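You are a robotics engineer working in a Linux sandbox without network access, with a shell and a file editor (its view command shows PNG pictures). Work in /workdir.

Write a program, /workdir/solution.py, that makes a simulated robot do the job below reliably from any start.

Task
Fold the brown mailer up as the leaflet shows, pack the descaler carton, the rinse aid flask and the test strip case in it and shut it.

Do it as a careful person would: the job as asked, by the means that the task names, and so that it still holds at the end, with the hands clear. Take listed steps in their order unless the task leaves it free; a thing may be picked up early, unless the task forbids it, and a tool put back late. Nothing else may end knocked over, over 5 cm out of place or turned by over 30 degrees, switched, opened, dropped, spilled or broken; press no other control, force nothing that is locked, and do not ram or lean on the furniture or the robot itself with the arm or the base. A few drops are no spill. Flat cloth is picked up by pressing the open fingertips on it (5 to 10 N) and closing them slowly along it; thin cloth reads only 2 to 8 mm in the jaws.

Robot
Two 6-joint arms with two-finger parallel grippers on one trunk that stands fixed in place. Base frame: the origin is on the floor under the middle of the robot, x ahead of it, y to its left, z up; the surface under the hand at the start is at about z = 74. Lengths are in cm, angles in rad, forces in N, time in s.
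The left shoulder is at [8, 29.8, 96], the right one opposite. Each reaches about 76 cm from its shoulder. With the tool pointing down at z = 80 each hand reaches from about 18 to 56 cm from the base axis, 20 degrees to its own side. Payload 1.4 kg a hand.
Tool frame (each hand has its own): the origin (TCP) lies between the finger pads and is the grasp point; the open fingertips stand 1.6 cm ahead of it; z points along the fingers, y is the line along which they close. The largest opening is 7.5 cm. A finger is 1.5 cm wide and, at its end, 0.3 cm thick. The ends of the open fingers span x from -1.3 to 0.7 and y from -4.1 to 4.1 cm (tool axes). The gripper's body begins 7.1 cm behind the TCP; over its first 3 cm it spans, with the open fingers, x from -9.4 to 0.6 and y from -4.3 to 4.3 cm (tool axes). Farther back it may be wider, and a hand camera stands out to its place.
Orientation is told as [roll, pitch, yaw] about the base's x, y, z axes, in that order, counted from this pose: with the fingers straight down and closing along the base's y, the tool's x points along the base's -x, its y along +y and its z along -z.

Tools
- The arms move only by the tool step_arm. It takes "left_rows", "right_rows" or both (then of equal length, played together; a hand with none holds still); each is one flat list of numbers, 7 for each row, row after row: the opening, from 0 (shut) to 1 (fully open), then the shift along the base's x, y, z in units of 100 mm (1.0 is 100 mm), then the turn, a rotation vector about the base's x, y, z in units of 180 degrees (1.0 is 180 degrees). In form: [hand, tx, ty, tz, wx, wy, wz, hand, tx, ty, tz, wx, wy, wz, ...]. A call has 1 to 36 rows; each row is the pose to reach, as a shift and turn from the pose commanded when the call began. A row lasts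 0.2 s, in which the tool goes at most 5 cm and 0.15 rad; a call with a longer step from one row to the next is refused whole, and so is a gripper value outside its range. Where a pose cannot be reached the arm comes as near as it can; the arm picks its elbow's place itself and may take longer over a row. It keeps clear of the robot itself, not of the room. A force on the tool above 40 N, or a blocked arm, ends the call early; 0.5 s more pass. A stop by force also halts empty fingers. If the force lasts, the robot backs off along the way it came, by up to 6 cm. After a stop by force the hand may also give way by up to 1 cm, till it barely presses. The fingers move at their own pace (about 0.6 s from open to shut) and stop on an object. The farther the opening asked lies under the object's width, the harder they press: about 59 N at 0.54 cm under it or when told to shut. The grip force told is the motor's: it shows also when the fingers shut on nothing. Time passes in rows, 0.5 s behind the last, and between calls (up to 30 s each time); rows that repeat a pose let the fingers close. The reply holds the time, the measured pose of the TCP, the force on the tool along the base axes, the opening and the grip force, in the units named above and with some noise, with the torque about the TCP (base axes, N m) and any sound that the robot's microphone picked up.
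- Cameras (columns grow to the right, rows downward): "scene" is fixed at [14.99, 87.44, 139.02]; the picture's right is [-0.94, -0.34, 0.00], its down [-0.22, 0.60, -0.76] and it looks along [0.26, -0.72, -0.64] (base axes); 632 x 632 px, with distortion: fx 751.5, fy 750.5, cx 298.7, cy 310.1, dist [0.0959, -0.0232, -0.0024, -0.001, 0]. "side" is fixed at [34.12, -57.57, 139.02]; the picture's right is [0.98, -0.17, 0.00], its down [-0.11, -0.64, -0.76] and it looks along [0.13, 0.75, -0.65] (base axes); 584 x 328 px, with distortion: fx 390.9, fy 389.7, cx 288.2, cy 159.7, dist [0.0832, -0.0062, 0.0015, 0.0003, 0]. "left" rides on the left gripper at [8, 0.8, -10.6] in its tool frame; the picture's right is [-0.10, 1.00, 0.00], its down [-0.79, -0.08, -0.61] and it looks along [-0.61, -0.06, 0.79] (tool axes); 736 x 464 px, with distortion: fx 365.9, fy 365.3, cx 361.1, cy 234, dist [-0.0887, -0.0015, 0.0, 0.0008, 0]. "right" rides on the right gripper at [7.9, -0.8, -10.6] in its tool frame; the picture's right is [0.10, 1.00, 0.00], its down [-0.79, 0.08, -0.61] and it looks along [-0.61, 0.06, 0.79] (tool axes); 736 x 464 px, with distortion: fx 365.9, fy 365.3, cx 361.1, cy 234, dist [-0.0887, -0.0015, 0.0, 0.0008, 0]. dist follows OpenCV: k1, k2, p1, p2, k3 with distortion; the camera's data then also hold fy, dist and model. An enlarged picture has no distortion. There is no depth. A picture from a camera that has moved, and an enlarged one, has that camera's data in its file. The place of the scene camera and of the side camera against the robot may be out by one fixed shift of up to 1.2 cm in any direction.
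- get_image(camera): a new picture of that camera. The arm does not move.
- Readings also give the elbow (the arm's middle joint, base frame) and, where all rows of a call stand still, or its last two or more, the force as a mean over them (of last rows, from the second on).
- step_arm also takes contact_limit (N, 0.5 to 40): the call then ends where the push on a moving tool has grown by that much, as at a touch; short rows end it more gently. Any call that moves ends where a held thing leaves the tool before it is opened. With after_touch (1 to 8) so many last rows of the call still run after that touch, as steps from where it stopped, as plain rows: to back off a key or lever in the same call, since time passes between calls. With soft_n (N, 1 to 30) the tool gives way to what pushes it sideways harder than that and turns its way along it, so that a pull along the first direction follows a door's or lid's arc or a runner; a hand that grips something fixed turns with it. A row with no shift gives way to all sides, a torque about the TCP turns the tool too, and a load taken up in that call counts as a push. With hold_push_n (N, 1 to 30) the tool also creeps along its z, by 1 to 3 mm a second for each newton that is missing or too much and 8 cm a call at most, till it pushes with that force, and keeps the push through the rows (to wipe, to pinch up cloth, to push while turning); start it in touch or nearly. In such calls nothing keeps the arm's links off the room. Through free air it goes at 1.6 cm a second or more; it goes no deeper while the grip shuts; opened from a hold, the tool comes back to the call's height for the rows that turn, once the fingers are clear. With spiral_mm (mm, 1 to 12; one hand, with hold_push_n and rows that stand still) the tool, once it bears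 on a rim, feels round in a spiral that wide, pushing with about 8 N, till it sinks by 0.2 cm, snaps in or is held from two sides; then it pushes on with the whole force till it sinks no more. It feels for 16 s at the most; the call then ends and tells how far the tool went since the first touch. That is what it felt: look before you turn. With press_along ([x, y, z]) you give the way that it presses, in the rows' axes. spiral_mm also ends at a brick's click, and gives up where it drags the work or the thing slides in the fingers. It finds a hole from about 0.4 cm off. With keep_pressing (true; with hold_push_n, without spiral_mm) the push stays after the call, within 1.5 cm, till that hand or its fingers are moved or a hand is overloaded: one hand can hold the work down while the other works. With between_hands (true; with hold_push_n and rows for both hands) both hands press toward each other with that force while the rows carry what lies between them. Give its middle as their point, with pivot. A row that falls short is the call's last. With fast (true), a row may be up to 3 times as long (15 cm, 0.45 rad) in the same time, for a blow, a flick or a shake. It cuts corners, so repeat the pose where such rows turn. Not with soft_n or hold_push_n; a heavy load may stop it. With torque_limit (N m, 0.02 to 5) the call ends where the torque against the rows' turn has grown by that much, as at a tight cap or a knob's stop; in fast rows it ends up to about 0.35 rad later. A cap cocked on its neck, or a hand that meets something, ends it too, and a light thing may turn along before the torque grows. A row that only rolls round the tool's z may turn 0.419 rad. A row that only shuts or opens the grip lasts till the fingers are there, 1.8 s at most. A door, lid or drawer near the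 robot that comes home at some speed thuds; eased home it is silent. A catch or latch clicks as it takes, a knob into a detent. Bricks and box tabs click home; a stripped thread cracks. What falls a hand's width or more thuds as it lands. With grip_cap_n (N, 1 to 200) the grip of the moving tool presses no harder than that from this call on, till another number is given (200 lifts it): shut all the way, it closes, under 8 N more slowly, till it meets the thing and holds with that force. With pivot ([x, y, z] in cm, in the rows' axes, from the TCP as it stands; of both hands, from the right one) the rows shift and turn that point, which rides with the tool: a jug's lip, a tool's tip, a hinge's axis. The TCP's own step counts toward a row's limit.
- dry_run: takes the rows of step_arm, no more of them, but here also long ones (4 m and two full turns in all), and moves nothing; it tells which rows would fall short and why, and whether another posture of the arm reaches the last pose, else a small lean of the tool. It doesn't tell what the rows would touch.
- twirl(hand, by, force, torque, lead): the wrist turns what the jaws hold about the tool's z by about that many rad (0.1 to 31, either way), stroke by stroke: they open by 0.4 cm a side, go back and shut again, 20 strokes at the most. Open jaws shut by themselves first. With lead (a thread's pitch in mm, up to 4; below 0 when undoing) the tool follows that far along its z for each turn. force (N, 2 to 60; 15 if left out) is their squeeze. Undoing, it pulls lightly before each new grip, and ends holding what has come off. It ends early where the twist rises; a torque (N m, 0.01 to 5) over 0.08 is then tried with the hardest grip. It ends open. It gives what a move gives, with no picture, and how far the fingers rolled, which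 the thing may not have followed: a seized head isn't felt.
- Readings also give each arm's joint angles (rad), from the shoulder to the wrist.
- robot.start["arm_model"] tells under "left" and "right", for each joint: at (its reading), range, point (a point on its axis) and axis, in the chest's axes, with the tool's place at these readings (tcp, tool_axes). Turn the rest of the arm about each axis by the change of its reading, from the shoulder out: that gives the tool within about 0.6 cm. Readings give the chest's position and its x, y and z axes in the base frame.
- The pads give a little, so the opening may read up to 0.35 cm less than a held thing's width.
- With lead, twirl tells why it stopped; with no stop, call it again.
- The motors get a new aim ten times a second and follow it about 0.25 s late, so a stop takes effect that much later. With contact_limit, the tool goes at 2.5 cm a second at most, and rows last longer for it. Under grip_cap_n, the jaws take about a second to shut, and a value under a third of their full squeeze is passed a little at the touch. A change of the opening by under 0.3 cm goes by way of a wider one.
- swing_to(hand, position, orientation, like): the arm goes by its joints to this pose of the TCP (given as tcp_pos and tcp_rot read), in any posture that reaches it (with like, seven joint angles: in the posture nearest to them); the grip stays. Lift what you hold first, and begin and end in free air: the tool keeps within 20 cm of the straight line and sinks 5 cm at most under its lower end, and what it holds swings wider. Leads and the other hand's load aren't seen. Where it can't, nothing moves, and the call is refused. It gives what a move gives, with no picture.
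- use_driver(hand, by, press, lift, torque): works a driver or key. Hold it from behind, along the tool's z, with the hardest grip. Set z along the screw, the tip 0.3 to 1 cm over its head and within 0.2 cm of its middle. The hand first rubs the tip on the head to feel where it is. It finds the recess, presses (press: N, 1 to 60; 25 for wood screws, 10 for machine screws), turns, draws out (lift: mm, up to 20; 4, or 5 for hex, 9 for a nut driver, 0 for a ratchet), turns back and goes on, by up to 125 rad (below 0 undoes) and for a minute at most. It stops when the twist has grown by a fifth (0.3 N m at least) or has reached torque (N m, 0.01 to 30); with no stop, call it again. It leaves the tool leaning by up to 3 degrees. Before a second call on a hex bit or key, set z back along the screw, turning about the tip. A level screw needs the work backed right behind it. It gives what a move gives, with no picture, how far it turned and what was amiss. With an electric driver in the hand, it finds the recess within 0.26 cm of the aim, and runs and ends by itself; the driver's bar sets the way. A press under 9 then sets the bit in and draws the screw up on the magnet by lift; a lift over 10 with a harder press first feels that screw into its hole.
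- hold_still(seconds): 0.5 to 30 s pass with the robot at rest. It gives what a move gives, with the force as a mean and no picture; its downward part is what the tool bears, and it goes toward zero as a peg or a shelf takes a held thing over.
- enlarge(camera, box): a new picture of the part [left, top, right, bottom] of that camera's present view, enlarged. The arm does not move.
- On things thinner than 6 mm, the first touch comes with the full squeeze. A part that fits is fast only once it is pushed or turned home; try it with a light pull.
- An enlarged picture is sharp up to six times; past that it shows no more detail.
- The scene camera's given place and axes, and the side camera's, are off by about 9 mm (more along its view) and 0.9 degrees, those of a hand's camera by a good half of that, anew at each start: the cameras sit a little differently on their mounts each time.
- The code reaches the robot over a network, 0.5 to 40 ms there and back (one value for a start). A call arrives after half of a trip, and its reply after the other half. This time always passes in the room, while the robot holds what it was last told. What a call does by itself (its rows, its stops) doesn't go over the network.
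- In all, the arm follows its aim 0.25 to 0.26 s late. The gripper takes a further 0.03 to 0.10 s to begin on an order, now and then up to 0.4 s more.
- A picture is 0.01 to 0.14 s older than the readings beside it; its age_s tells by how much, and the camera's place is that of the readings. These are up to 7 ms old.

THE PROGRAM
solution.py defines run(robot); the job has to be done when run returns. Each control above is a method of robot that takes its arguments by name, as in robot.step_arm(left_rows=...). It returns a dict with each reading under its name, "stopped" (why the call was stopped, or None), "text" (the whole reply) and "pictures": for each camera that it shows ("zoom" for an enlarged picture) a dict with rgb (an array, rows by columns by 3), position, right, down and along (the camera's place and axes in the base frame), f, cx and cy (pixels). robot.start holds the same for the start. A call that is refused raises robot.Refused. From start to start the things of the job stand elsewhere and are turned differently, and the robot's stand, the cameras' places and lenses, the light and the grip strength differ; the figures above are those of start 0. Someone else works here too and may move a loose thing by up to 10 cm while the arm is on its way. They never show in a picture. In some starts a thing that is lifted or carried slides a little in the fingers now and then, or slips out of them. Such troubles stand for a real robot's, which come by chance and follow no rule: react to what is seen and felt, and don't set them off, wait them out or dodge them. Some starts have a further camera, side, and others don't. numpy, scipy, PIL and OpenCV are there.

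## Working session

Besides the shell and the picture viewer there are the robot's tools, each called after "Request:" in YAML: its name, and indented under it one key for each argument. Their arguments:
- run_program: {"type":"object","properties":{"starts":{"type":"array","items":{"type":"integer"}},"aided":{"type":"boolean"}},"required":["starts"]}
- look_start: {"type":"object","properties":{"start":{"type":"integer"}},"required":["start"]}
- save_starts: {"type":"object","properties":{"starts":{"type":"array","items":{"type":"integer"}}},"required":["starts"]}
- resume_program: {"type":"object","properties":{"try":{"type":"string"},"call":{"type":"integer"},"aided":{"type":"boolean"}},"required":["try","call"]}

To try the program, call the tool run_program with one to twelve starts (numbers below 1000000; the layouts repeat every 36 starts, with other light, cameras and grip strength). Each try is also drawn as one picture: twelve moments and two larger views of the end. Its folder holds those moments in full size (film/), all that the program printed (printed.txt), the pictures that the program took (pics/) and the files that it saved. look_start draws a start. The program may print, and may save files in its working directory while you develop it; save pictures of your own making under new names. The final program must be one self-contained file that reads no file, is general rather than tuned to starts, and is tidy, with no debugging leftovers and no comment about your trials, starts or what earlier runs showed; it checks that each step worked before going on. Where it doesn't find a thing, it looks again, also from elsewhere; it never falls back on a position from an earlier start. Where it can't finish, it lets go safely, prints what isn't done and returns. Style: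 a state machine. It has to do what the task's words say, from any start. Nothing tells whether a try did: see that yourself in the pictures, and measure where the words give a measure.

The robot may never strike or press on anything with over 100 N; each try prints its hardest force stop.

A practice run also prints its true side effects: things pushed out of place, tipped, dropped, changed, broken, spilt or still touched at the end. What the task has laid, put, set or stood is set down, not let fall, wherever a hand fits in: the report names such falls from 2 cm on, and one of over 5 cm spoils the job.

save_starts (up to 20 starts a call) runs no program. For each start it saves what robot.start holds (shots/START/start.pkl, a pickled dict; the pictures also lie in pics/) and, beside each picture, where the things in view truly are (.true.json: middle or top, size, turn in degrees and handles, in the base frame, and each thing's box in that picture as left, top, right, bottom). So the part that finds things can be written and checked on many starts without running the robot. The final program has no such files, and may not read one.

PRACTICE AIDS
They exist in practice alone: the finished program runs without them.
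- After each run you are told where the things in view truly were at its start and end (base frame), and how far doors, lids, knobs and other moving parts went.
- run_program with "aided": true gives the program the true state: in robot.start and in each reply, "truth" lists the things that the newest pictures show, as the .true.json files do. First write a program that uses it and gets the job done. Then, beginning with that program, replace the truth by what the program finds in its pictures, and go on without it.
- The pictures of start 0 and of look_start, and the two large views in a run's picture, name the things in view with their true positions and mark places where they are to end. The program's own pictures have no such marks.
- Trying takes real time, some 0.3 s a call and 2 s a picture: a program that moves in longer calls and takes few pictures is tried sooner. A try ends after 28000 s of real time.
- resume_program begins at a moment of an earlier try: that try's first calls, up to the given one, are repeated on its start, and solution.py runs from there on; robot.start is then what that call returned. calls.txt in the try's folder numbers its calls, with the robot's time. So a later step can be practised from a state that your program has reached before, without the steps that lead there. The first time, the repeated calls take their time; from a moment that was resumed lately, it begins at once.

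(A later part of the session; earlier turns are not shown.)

```bash
cd /workdir; cat dev/p5.py; for f in e14 e16 e26 e27; do echo "#### $f"; cat dev/$f.py; done
```

```text
from itertools import product
X,Y,Z=np.eye(3)
HAND={1:'right',-1:'left'}
OTHER={'left':'right','right':'left'}
def way(o,a): return o*cs(a)+Z*sn(a)
def W(tip,z,tail,g=0,f=(0,0,0),jaw=None,lean=0):
    """waypoint in the box frame; jaw: direction of the finger whose tip is placed"""
    R=aim(z,tail)@Ry(-lean); off=A(0.6*np.clip(lean/8,-1,1),0 if jaw is None else np.sign(R[:,1]@jaw)*3.75*g,1.6)
    return A(*tip)-R@off,R,g,A(*f,*np.cross(R@off/100,f))
def world(F,path): return [(F.c+F.R@p,F.R@R,g,A(*F.R@w[:3],*F.R@w[3:])) for p,R,g,w in path]
def turned(path,about,Q,shift=0): return [(about+Q@(p-about)+shift,Q@R,g,A(*Q@w[:3],*Q@w[3:])) for p,R,g,w in path]
def loaded(w,f,m=(0,0,0)): return w[0],w[1],w[2],A(*f,*m)
def opened(w,g): return w[0],w[1],g,w[3]
def drawn(w,d,g=None): return w[0]-d*w[1][:,2],w[1],w[2] if g is None else g,np.zeros(6)
def raised(w,d,g=None): return w[0]+d*Z,w[1],w[2] if g is None else g,np.zeros(6)
FINGER=np.array([(-0.2,0.2,0.7,0.9),(-1.2,0.3,-1.7,1.8),(-1.4,0.9,-4.6,2.2),(-5,0.7,-5,1.8),(-8,0.3,-6,1.5)])
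BODY=np.array([(x,y,-8,2.0) for x in (-1,-7.8) for y in (-2.8,0,2.8)]+[(-4.4,y,-8.8,2.2) for y in (-3.4,3.4)]+[(-4.4,0,z,3.3) for z in (-11.5,-15.5,-19)]+[(1,0,-13,1),(4.5,0,-12.5,1),(8.5,0,-11.3,1.9)])
def balls(h,p,R,g,q=None):
    q=ik(h,p,R) if q is None else q; a=-SIDE[h]*q[0]; u=A(np.cos(a),np.sin(a),0); d=lambda t:u*np.sin(t)+Z*np.cos(t)
    B=np.vstack([(FINGER+(0,3.75*g,0,0))*(1,k,1,1) for k in (1,-1)]+[BODY]); B[:,:3]=p+B[:,:3]@R.T
    S=A(6,30*SIDE[h],96)+2*u; E=S+26.4*d(q[1]); J=E+FORE*d(q[1]+q[2]-FORE_A); ph=q[1]+q[2]+q[3]-np.pi; Wc=J-7.4*d(ph); n=d(ph+np.pi/2); K=E+6*d(q[1]+q[2]-np.pi/2)
    arm=[(*(Wc+4.5*n),3.8),(*J,4.6)]+[(*(K+(J-K)*t),4.0) for t in (0.05,0.25,0.45,0.65,0.82)]+[(*E,5.0)]+[(*(S+(E-S)*t),4.2) for t in (0.5,0.75)]
    return np.vstack([B,arm])
def gap(B,C): return (np.linalg.norm(B[:,None,:3]-C[None,:,:3],axis=2)-B[:,None,3]-C[None,:,3]).min()
def room(B): return min((np.hypot(np.maximum(B[:-3,0]-15,0),np.maximum(B[:-3,2]-89,0))-B[:-3,3]).min(),(B[10:,2]-B[10:,3]).min()-74)
def ease(h,path):
    """how easily the hand follows a path (above 0: it can), and the room it sweeps"""
    m=1; swept=[]
    for p,R,g,w in path:
        q=ik(h,p,R); m=min(m,(margin(h,p,R)-0.03)/0.25,-1 if q is None else (q[2]-FORE_A-0.4)/0.5)
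        if m<0: return m-1,None
        swept.append(balls(h,p,R,g)); m=min(m,(room(swept[-1])-0.8)/3)
    return m,np.vstack(swept)
def pry(H,o,L,tail,lean,top=28,N=21):
    a0=max(L+0.7-7.5,-0.5); wide=L+0.7-a0; P=H+o*a0+0.3*Z
    def w(a,width,up=0,f=0,edge=0):
        p,R,g,F=W(P+up*Z,-way(o,a+90),tail,width/7.5,-f*Z,-o,lean); F[3:]+=np.cross(o*0.07,-edge*Z); return p,R,g,F
    sq=lambda w,by=1.0:opened(w,w[2]-by/7.5)
    return dict(over=[w(-2,wide,6),w(-2,wide,0.9)],press=[w(-2,wide,0,3),w(-2.3,wide,0,N,2)],close=[sq(w(-2.3,L-a0,0,N,2))],
        lift=[sq(w(a,L-a0*cs(a),0,N,-a/20)) for a in np.linspace(0,top,5)[1:]],leave=[w(top,7.5,0,N),w(top,7.5,0.3,2),w(top-4,7.5,2),w(top/2,7.5,6)])
def wedge(H,o,L,tail,lean,t,top,k,a0=10,pre=5.5,rest=88):
    r=L-1.2; k=1.2*k; shut=t>22; full=0 if shut else 7.5; H=H+0.3*o*shut
    def w(a,r,width,f=(0,0,0),up=0,t=t): return W(H+way(o,a)*r+(0.15+up)*Z+0.15*way(o,a-90)*min(1,a/60),-way(o,90-t),tail,width/7.5,f,o,lean)
    def at(a):
        e=90-t; bite=np.interp(a,(a0,35,70),(L*sn(a0)-0.3,L*sn(a0)-0.3,L-r)); Ft=k*(0.47*a+5)*D/(L/100 if a<e else r/100)
        f=Ft*way(o,a+90)-np.interp(a,(30,70,100,140),(pre,3,2.5,1))*way(o,a); wd=np.interp(a,(20,80),(full,0.4*full))
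        if a<e: return W(H+0.15*Z+way(o,a)*L-bite*way(o,e-12*shut),-way(o,e),tail,wd/7.5,f,o,lean)
        return w(a,r,wd,f)
    low=0.15 if t>4 else 0.35; first=at(a0)
    return dict(over=[w(0,L+1,full,up=6),w(0,L+1,full,up=low+0.1)],meet=[raised(first,0),first],lift=[at(a) for a in np.arange(a0+10,91,10)],
        fold=[at(a) for a in np.linspace(100,top,6)],back=[at(a) for a in np.linspace(top,rest+10,4)[1:]]+[loaded(at(rest),(0,0,0))])
def holder(P,tail,lean,tilt=0,g=1,f=25):
    z=-way(np.cross(tail,Z),90+tilt); w=lambda up,f=0:W(A(*P,0.3+up),z,tail,g,-f*Z,lean=lean)
    return dict(over=[w(11),w(0.8)],press=[w(0,3),w(0,3),w(0,f)],leave=[w(0),w(1.5),w(11)])
def clamp(P,z,tail,lean): return W(P,z,tail,0,lean=lean)
def flat(m): return [w for part in m.values() for w in part]
def ends(m): return [w for part in m.values() for w in (part[0],part[len(part)//2],part[-1])]
FLAP={'front wall':(A(0,-5.39,0),-Y,6.91,0.317),'right lid wing':(A(8.72,18.3,0),X,6.0,0.16),'left lid wing':(A(-8.72,18.3,0),-X,6.0,0.16),
      'right inner wall':(A(17.41,0,0),X,6.89,0.086),'left inner wall':(A(-17.41,0,0),-X,6.89,0.086)}
def ranked(F,options):
    out=[]
    for h,m,cost,tag in options:
        e,B=ease(h,world(F,ends(m)))
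        if e>0: out.append((e-cost,h,m,B,tag))
    return sorted(out,key=lambda x:-x[0])
def plan_pry(F,name,hands=HANDS):
    H,o,L,k=FLAP[name]; n=np.cross(Z,o)
    return ranked(F,((h,pry(H+d*n,o,L,sg*n,lean,top),abs(lean)/60+(30-top)/12,(d,sg,lean,top)) for h in hands for d in ((-7,-3.5,3.5,7) if 'front' in name else (0,)) for sg in (1,-1) for lean in (-14,0,12,22,30) for top in (26,30)))
def plan_wedge(F,name,top,spots,hands=HANDS):
    H,o,L,k=FLAP[name]; n=np.cross(Z,o); best=None
    for h in hands:
        push=ranked(F,((h,wedge(H+d*n,o,L,sg*n,lean,t,top,k),abs(lean)/100+max(0,20-t+12*(t>22))/50,(d,sg,lean,t)) for d in ((-7,-3.5,3.5,7) if 'front' in name else (0,)) for sg in (1,-1) for lean in (-15,0,15,28) for t in (0,10,20,25,32)))[:20]
        hold=ranked(F,((OTHER[h],holder(P,Rz(a)@X,lean),c,(P,a,lean)) for P,c in spots for a in range(0,360,45) for lean in (-20,0,18,30)))
        for a in push:
            for b in hold:
                sc=min(a[0],b[0])+0.2*(a[0]+b[0])-abs((A(*b[4][0],0)-H)@n-a[4][0])/25
                if best and sc<best[0]: continue
                g=gap(a[3],balls(b[1],*world(F,b[2]['press'])[0][:3])); sc-=max(0,6-g)/5
                if g>3.5 and (not best or sc>best[0]): best=(sc,a,b,g)
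    return best
BASE_SPOTS=[((x,y),0) for x in (-7,-3.5,0,3.5,7) for y in (-1,1)]
class Job:
    def __init__(s,robot):
        s.G=Rig(robot); s.robot=robot; s.F=truth_frame(s.G.r); s.held={}; s.ang={}; s.shots=True; s.sim=type(getattr(robot,'_r',robot)).__name__=='Sim'
    def look(s,h=None):
        if not s.sim and ('mailer' not in things(s.G.r) or h=='all'):
            s.note(); s.G.zoom('side',s.F.P(0,3,3),12); s.G.r['truth']=s.G.truth
        s.F=truth_frame(s.G.r); s.note()
    def note(s): s.ang.update({n:t['now'] for n,t in things(s.G.r).items() if 'now' in t})
    def mark(s,tag,h=None):
        r=s.G.r; s.note(); print('%-9s'%tag,'t%.0f'%r['t'],' '.join(w for w in angles(r).split() if not w.endswith(('=0','=-0','=1','=-1'))),*(['| e',s.F.R.T@s.G.err(h)[0],'w',np.round(s.F.R.T@s.G.err(h)[1]/D),'F',np.round(s.F.R.T@s.G.force(h)),'g',r[h+'_gripper_width'],r[h+'_gripper_force']] if h else []))
        if s.sim: s.robot.snap(tag); s.robot.report()
    def shot(s,cams=('side',),at=(0,5,5),rad=22):
        if not s.sim and s.shots:
            for c in cams: s.G.zoom(c,s.F.P(*at),rad)
    def move(s,h,path,**k): return s.G.play(**{h:world(s.F,path)},**k)
    def wait(s,t): s.G.r=s.robot.hold_still(seconds=t)
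    def park(s,h):
        p,R=s.G.des[h]; s.G.go(h,A(p[0],p[1],max(p[2],88)),R); s.G.travel(h,A(30,36*SIDE[h],96),DOWN)
    def over(s,h,w,z=87):
        (p,R,g,_),=world(s.F,[w]); s.G.travel(h,A(p[0],p[1],max(p[2],z)),R,g)
    def hold(s,h,m):
        s.over(h,m['over'][0]); s.move(h,m['over'],step=2,hold=1,free=True); s.move(h,m['press'],step=0.4); s.held[h]=m
    def let_go(s,h): s.move(h,s.held.pop(h)['leave'],step=1.5)
    def pry(s,name,hands=HANDS):
        sc,h,m,B,tag=plan_pry(s.F,name,hands)[0]; print('pry',name,h,tag,round(sc,2))
        s.over(h,m['over'][0]); s.move(h,m['over'],hold=1,free=True); s.G.settle(h); s.move(h,m['press'],step=0.4,hold=1); s.mark('pressed',h)
        s.move(h,m['close'],hold=4,kw=dict(grip_cap_n=13)); s.mark('pinched',h); s.move(h,m['lift'],step=2,turn=0.1,hold=8); s.mark('tilted',h)
        s.move(h,m['leave'],step=1.5,kw=dict(grip_cap_n=200)); s.look(h); s.mark('pried'); return h
    def wedge(s,name,top,spots,hands=HANDS,wait=10):
        sc,a,b,g=plan_wedge(s.F,name,top,spots,hands); print('wedge',name,a[1],a[4],'hold',b[4],'gap %.1f score %.2f'%(g,sc)); h,m=a[1:3]
        s.park(h); s.hold(b[1],b[2]); s.over(h,m['over'][0]); s.move(h,m['over'],hold=1,free=True); s.G.settle(h); s.mark('beside',h)
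        s.move(h,m['meet'],step=0.5,hold=1); s.mark('met',h); s.move(h,m['lift'][:3],step=1); s.mark('lifting',h); s.move(h,m['lift'][3:],step=1); s.mark('lifted',h)
        if top>100: s.move(h,m['fold'],step=1); s.mark('folded',h); s.wait(wait); s.mark('held',h); s.move(h,m['back'],step=1.5); s.mark('eased',h)
        return h,m
    def carry(s,h,grip,c,yaw):
        F0=s.F; n=int(max(abs(yaw-F0.yaw)/6,np.linalg.norm(A(*c)-F0.c[:2])/1.5))+2
        Fs=[Frame(F0.c[:2]+(A(*c)-F0.c[:2])*u,F0.yaw+(yaw-F0.yaw)*u) for u in np.linspace(0,1,n)]
        s.G.play(**{h:[world(F,[raised(grip,0.4)])[0] for F in Fs]+world(Fs[-1],[grip])},turn=0.13,hold=1); s.F=Fs[-1]; s.G.settle(h); s.mark('carried',h)
def ear(k,j,wall0=84,wall=89):
    """k: right/left, j: back/front"""
    H=A(k*9.49,j*5.39,0.15); top=149 if j>0 else 155
    def w(e,g=0,m=0,wall=wall,e_at=None,r=3.4,out=0):
        up=way(j*Y,wall); n=way(j*Y,wall+90); d=k*X*cs(e)+n*sn(e); d2=d if e_at is None else k*X*cs(e_at)+n*sn(e_at)
        p,R,g,_=W(H+r*d2+4.6*up-out*n,-up,-j*d,g,lean=22*(j>0)); return p,R,g,A(0,0,0,*(m*0.128*(0.47*e+5)*D*np.cross(d,-k*X*sn(e)+n*cs(e))))
    e0=0 if j>0 else 22
    first=w(e0,0.45,0,wall0,0,3.2,0.2*(j<0))
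    return dict(over=[raised(first,7),first],shut=[w(e0+8,0.3,0,wall0),w(e0+8,0,0,wall0)],fold=[w(e,0,1) for e in np.linspace(e0+20,top,12)],back=[w(e,0,(e-90)/70) for e in np.linspace(top,92,6)[1:]],leave=[w(92,0.25),w(92,0.25),raised(w(92,0.25),7)])
def side_point(k,a,b,r):
    o=k*X; return A(k*9.82,-0.4,0.15)+6.91*way(o,a)+0.68*way(o,a+b/2)+r*way(o,a+b)+0.15*way(o,a+b-90)
def roll(k,lean=22):
    o=k*X
    def w(a,b,r,t,width,f=(0,0,0),back=0): return W(side_point(k,a,b,r)+back*o,-way(o,90-t),Y,width/7.5,f,-o,lean)
    def edge(a,b,bite,pre):
        return W(side_point(k,a,b,6.89)+0.3*o-bite*way(o,70),-way(o,58),Y,0,-pre*way(o,a+b/2)+1.5*way(o,a+b+90),-o,lean)
    start=W(A(k*25.5,-0.4,0.4),-way(o,58),Y,0,lean=lean)
    return dict(over=[raised(start,6),start],meet=[edge(0,11,0.9,2.5)],lift=[edge(8,18,0.9,3),edge(16,24,1.0,2.5),edge(26,30,1.8,2),edge(36,36,3.2,1)],
      curl=[w(46,44,3.3,33,0,-2.5*o,0.3),w(60,50,3.3,35,0,-3*o,0.3),w(74,58,3.3,38,3,3*way(o,215),0.2),w(84,72,3.3,38,7.5,3*way(o,225)),w(90,88,3.3,36,7.5,3*way(o,240))],
      home=[w(91,90,3.3,34,4.5,-2*Z)],down=[w(91,b,3.3,t,(0.68*sn(b/2)+3.3*sn(b)-0.15*cs(b)+0.1)/cs(t)-0.35,-f*Z) for b,t,f in ((110,26,3),(130,17,3),(150,8,2),(168,2,1))],
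      shut=[w(90,180,3.5,0,0.98),opened(w(90,180,3.5,0,0.98),0)],leave=[opened(w(90,180,3.5,0,0.98),0.35),raised(w(90,180,3.5,0,0.98),8,0.35)])
def do_ear(s,k,j):
    h=HAND[k]; m=ear(k,j,s.ang['back wall' if j>0 else 'front wall']); s.over(h,m['over'][0],90); s.move(h,m['over'],hold=1,free=True); s.G.settle(h); s.move(h,m['shut'],hold=3); s.mark('ear held',h)
    s.move(h,m['fold'][:6],turn=0.13); s.mark('ear half',h); s.move(h,m['fold'][6:],turn=0.13); s.mark('ear over',h); s.wait(6.5+1.5*j); s.move(h,m['back'],turn=0.13); s.mark('ear back',h); s.move(h,m['leave']); s.mark('ear free')
def do_side(s,k):
    h=HAND[k]; m=roll(k); s.over(h,m['over'][0],88); s.move(h,m['over'],hold=1,free=True); s.G.settle(h); s.move(h,m['meet'],step=0.5,hold=1); s.mark('met',h)
    for part in ('lift','curl','home','down'):
        for w in m[part]: s.move(h,[w],step=1); s.mark(part,h)
    s.move(h,m['shut'],hold=4); s.mark('shut',h); s.shot(at=(0,0,4),rad=16); s.move(h,m['leave'],hold=1); s.mark('left')
#### e14
def place(s,c,h='left'):
    k=-SIDE[h]; a=s.ang.get('front wall',84); grip=clamp(A(4*k,-5.39,0.15)+4.5*way(-Y,a),-way(-Y,a),-k*X,0)
    s.over(h,drawn(grip,6,0.6)); s.move(h,[drawn(grip,6,0.6),opened(grip,0.6)],free=True); s.move(h,[grip],hold=4); s.mark('gripped',h)
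    s.carry(h,grip,c,-90); s.move(h,[opened(grip,0.4)],hold=2); s.move(h,[drawn(grip,7,0.4)]); s.look('all'); s.mark('placed')
def wing(s,k,top=168):
    h=HAND[k]; s.pry(h+' lid wing',(h,))
    h,m=s.wedge(h+' lid wing',top,[((-k*x,y),0) for x in (3,6) for y in (15,17.5)],(h,),6); s.move(h,[drawn(m['back'][-1],6,0.6)]); s.let_go(OTHER[h]); s.park(OTHER[h]); s.park(h); s.look('all'); s.mark('wing'); s.shot()
def crank_at(grip,w,l,down,u=1):
    C=A(0,12.3,0.15); Mw=u*0.38*(0.47*w+5)*D; Ml=u*0.35*(0.47*(w-l)+5)*D; top=A(0,5.39,0.15)+6.91*way(Y,w)
    p,=turned([grip],C,Rx(l),top-C); f=(Mw+Ml)/0.069*way(Y,w+90)-down*way(Y,w)
    return loaded(p,f,np.cross((top-p[0])/100*A(0,1,1),f)-Ml*X)
def back(s):
    h='right'; s.hold('left',holder((-6,-0.8),Y,22,g=0.2)); grip=clamp(A(8.72,16.3,2.0),-Z,Y,24)
    s.over(h,drawn(grip,7,0.6)); s.move(h,[drawn(grip,7,0.6),opened(grip,0.6)],free=True); s.G.settle(h); s.move(h,[grip],hold=4); s.mark('gripped',h)
    s.move(h,[crank_at(grip,*st) for st in ((15,0,0),(30,0,0),(50,0,0),(70,0,2),(90,0,4))],step=1); s.mark('crank 90',h)
    s.move(h,[crank_at(grip,*st) for st in ((100,2,6),(110,4,9))],step=1); s.mark('crank 110',h); s.let_go('left'); s.park('left'); s.mark('free',h); checkpoint(s,'crank110')
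    for st in ((125,7,8),(138,10,6),(150,14,3),(158,18,2)): s.move(h,[crank_at(grip,*st)],step=1); s.mark('crank %d'%st[0],h)
    s.shot(); s.wait(10); s.mark('held',h)
    for w in (140,122,106,92): p=crank_at(grip,w,8+10*(w-90)/68,2+4*(w>100),(w-90)/68); s.move(h,[p],step=1); s.mark('ease %d'%w,h)
    s.move(h,[opened(loaded(p,(0,0,0)),0.5)],hold=2); s.move(h,[drawn(p,7,0.5)]); s.park(h); s.look('all'); s.mark('back'); checkpoint(s,'back')
def ears(s,k):
    h=HAND[k]; s.hold(OTHER[h],holder((-k*20.5,0),Y,0,g=0.5) if 0 else holder((-k*20.5,0),-k*X,-10,g=1)); do_ear(s,k,1); s.look(); do_ear(s,k,-1); s.park(h); s.let_go(OTHER[h]); s.park(OTHER[h]); s.look('all'); s.mark('ears'); s.shot()
def work(s):
    if s.sim: s.park('left'); s.park('right')
    else: wing(s,-1); place(s,(37,0)); checkpoint(s,'wings'); back(s)
    s.note(); ears(s,1); checkpoint(s,'ears1'); ears(s,-1); checkpoint(s,'ears')

#### e16
def prop(s,k,N=14):
    """hand k holds its back ear so that the back wall stands upright"""
    h=HAND[k]; H=A(k*9.49,5.39,0.15)
    def w(wall,g):
        up=way(Y,wall); d=way(Y,wall+90); return W(H+3.4*d+4.4*up,-up,-d,g,lean=22)
    a=s.ang['back wall']; first=w(a,0.4)
    s.over(h,raised(first,7),90); s.move(h,[raised(first,7),first],hold=1,free=True); s.G.settle(h); s.move(h,[w(a,0)],hold=3); s.move(h,[w(91,0),loaded(w(92,0),-N*Z)],hold=1); s.mark('propped',h)
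    s.held[h]=dict(leave=[w(90,0),w(88,0.3),w(88,0.3),raised(w(88,0.3),8)])
def notch(k,t,width,push=0,z=3.9,inward=2):
    o=k*X; p,R,g,_=W(A(k*9.97,-0.4,z),-way(o,90-t),Y,width/7.5,jaw=o,lean=22); f=-push*Z-inward*o
    return p,R,g,A(*f,*np.cross((A(k*9.4,-0.4,7)-p)/100,f))
def finish(s,k):
    h=HAND[k]
    s.move(h,[notch(k,40,3.1,0,4.6)],step=1); s.mark('notch',h)
    for F,z in ((8,4.2),(17,4.0),(26,3.9)): s.move(h,[notch(k,40,3.1,F,z)],step=1,hold=1); s.mark('press %d'%F,h)
    s.wait(4); s.mark('held',h)
    s.move(h,[opened(notch(k,38,2.9,26),2.3/7.5)],kw=dict(grip_cap_n=20),hold=1); s.mark('closing',h)
    for t in (28,18,9,0):
        wd=3.3*sn(t)+0.98*cs(t); s.move(h,[opened(notch(k,t,wd,26,inward=1),(wd-0.8)/7.5)],step=1); s.mark('swing %d'%t,h)
    w=notch(k,0,0.98,26,inward=0); s.move(h,[opened(w,0)],kw=dict(grip_cap_n=200),hold=3); s.mark('shut',h); s.shot(at=(5,0,4),rad=14)
    w=notch(k,0,0.98,0,inward=0); s.move(h,[opened(w,0),opened(w,0.35),opened(w,0.35),raised(w,8,0.35)],hold=1); s.mark('left')
def start_roll(s,k):
    h=HAND[k]; m=roll(k); s.over(h,m['over'][0],88); s.move(h,m['over'],hold=1,free=True); s.G.settle(h); s.move(h,m['meet'],step=0.5,hold=1); s.mark('met',h)
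    for part in ('lift','curl','home'): s.move(h,m[part],step=1); s.mark(part,h)
def work(s):
    s.note(); s.let_go('left'); s.look('all'); prop(s,-1); s.look(); start_roll(s,1); checkpoint(s,'home'); finish(s,1); checkpoint(s,'side1')
def run(robot): work(begin(robot))
#### e26
def fork(k,x,z,t,width,f=(0,0,0),g=None):
    """outer fingertip at (x,z), tool tilted outward by t"""
    o=k*X; p,R,gg,_=W(A(k*x,-0.4,z),-way(o,90-t),Y,width/7.5,jaw=o,lean=22); f=A(k*f[0],0,f[2])
    return p,R,gg if g is None else g,A(*f,*np.cross((A(k*9.4,-0.4,7)-p)/100,f))
def lead(k,x,z,t,width,f=(0,0,0)): return fork(k,x+width*cs(t),z-width*sn(t),t,width,f)
def side3(s,k):
    h=HAND[k]; m=roll(k); s.over(h,m['over'][0],88); s.move(h,m['over'],hold=1,free=True); s.G.settle(h); s.move(h,m['meet'],step=0.5,hold=1); s.mark('met',h)
    s.move(h,m['lift'],step=1); fine(s,'lift',h)
    s.move(h,[lead(k,18,6.5,45,3),lead(k,17,6.5,45,3)]); fine(s,'open',h)
    for x,z,f in ((15,7.0,(-2,0,0)),(12,8.5,(-2.5,0,0)),(9.3,8.6,(-3,0,-1)),(8.5,8.3,(-5,0,-4)),(7.9,7.9,(-4,0,-6))): s.move(h,[lead(k,x,z,45,3,f)],step=1); fine(s,'push',h)
    checkpoint(s,'home%d'%k)
    for z,f in ((5,8),(4.2,10),(3.5,14),(3.3,20),(3.2,27)): s.move(h,[fork(k,10,z,45,3,(-2,0,-f))],step=1); fine(s,'down %d'%f,h)
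    s.wait(6); fine(s,'held',h); checkpoint(s,'pressed%d'%k)
    s.move(h,[fork(k,10,3.9,42,3.6,(-1,0,-3))],hold=1); fine(s,'eased',h)
    s.move(h,[fork(k,10,3.6,20,3.6,(-1,0,-2)),fork(k,10,3.0,0,3.2)]); fine(s,'upright',h); checkpoint(s,'upright%d'%k)
    s.move(h,[fork(k,10,2.6,0,2.0,(0,0,-2))]); fine(s,'2.0',h)
    s.move(h,[fork(k,10,2.4,0,1.0,(0,0,-6),0)],hold=2); fine(s,'shut',h)
    s.move(h,[fork(k,10,2.4,0,1.0,g=wd/7.5) for wd in (0.45,0.6,0.7,0.8,0.87,0.94,1.0,1.07,1.15,1.3,1.6)]); fine(s,'ramp',h)
    s.move(h,[fork(k,10.7,2.4,0,2.6),fork(k,10.7,9.5,0,2.6)]); fine(s,'left',h); checkpoint(s,'caught%d'%k)
def work(s):
    k=-1; h='left'
    side3(s,k); s.park(h); s.let_go('right'); s.park('right'); s.look('all'); s.mark('side'); checkpoint(s,'side2')
def run(robot): work(begin(robot))
#### e27
def grip_wall(s,k,N=12):
    h=HAND[k]; w=lambda z,g,f=0:W(A(k*9.48,0,z),-Z,Y,g,-f*Z,lean=22)
    s.over(h,w(10,0.4),88); s.move(h,[w(10,0.4),w(4,0.4)],hold=1,free=True); s.G.settle(h); s.move(h,[w(4,0)],hold=3); s.move(h,[w(4,0,N)],hold=1); s.mark('wall held',h)
    s.held[h]=dict(leave=[w(4,0),w(4,0.4),w(4,0.4),w(11,0.4)])
def finish(s,k):
    h=HAND[k]
    s.move(h,[fork(k,10,3.6,24,3.2,(-1,0,-2))],kw=dict(grip_cap_n=200)); fine(s,'eased',h)
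    s.let_go('right'); grip_wall(s,-k); s.look()
    s.move(h,[fork(k,10.6,2.8,-8,3.2)]); fine(s,'upright',h); checkpoint(s,'upright%d'%k)
    s.move(h,[fork(k,10.6,2.8,-8,1.6,(0,0,-4),0)],hold=2); fine(s,'shut',h)
    s.move(h,[fork(k,10.6,2.6,-8,1.6,(0,0,-7),0)],kw=dict(grip_cap_n=12),hold=2); fine(s,'cap12',h)
    s.move(h,[fork(k,10.7,1.7,-8,1.6,(0,0,-14),0)],step=0.3); fine(s,'slid',h)
    s.move(h,[fork(k,10.7,1.7,-8,1.6,g=wd/7.5) for wd in (0.6,0.8,1.0,1.2,1.4,1.6,1.8,2.0,2.3)],kw=dict(grip_cap_n=200)); fine(s,'ramp',h)
    s.move(h,[fork(k,11,2.4,0,2.8),fork(k,11,9.5,0,2.8)]); fine(s,'left',h); checkpoint(s,'caught%d'%k)
    w=lambda z,f=0:W(A(k*9.3,-0.4,z),-Z,Y,0,-f*Z,lean=22)
    s.move(h,[w(8.8),w(8.2)],hold=2,free=True); s.G.settle(h); s.move(h,[w(7.5,3),w(7.3,17)],step=0.4,hold=2); fine(s,'pressed',h)
    s.move(h,[w(7.3),w(12)],hold=1); fine(s,'left',h)
def work(s):
    k=-1; h='left'
    finish(s,k); s.park(h); s.let_go('right'); s.park('right'); s.look('all'); s.mark('side'); checkpoint(s,'side2')
```

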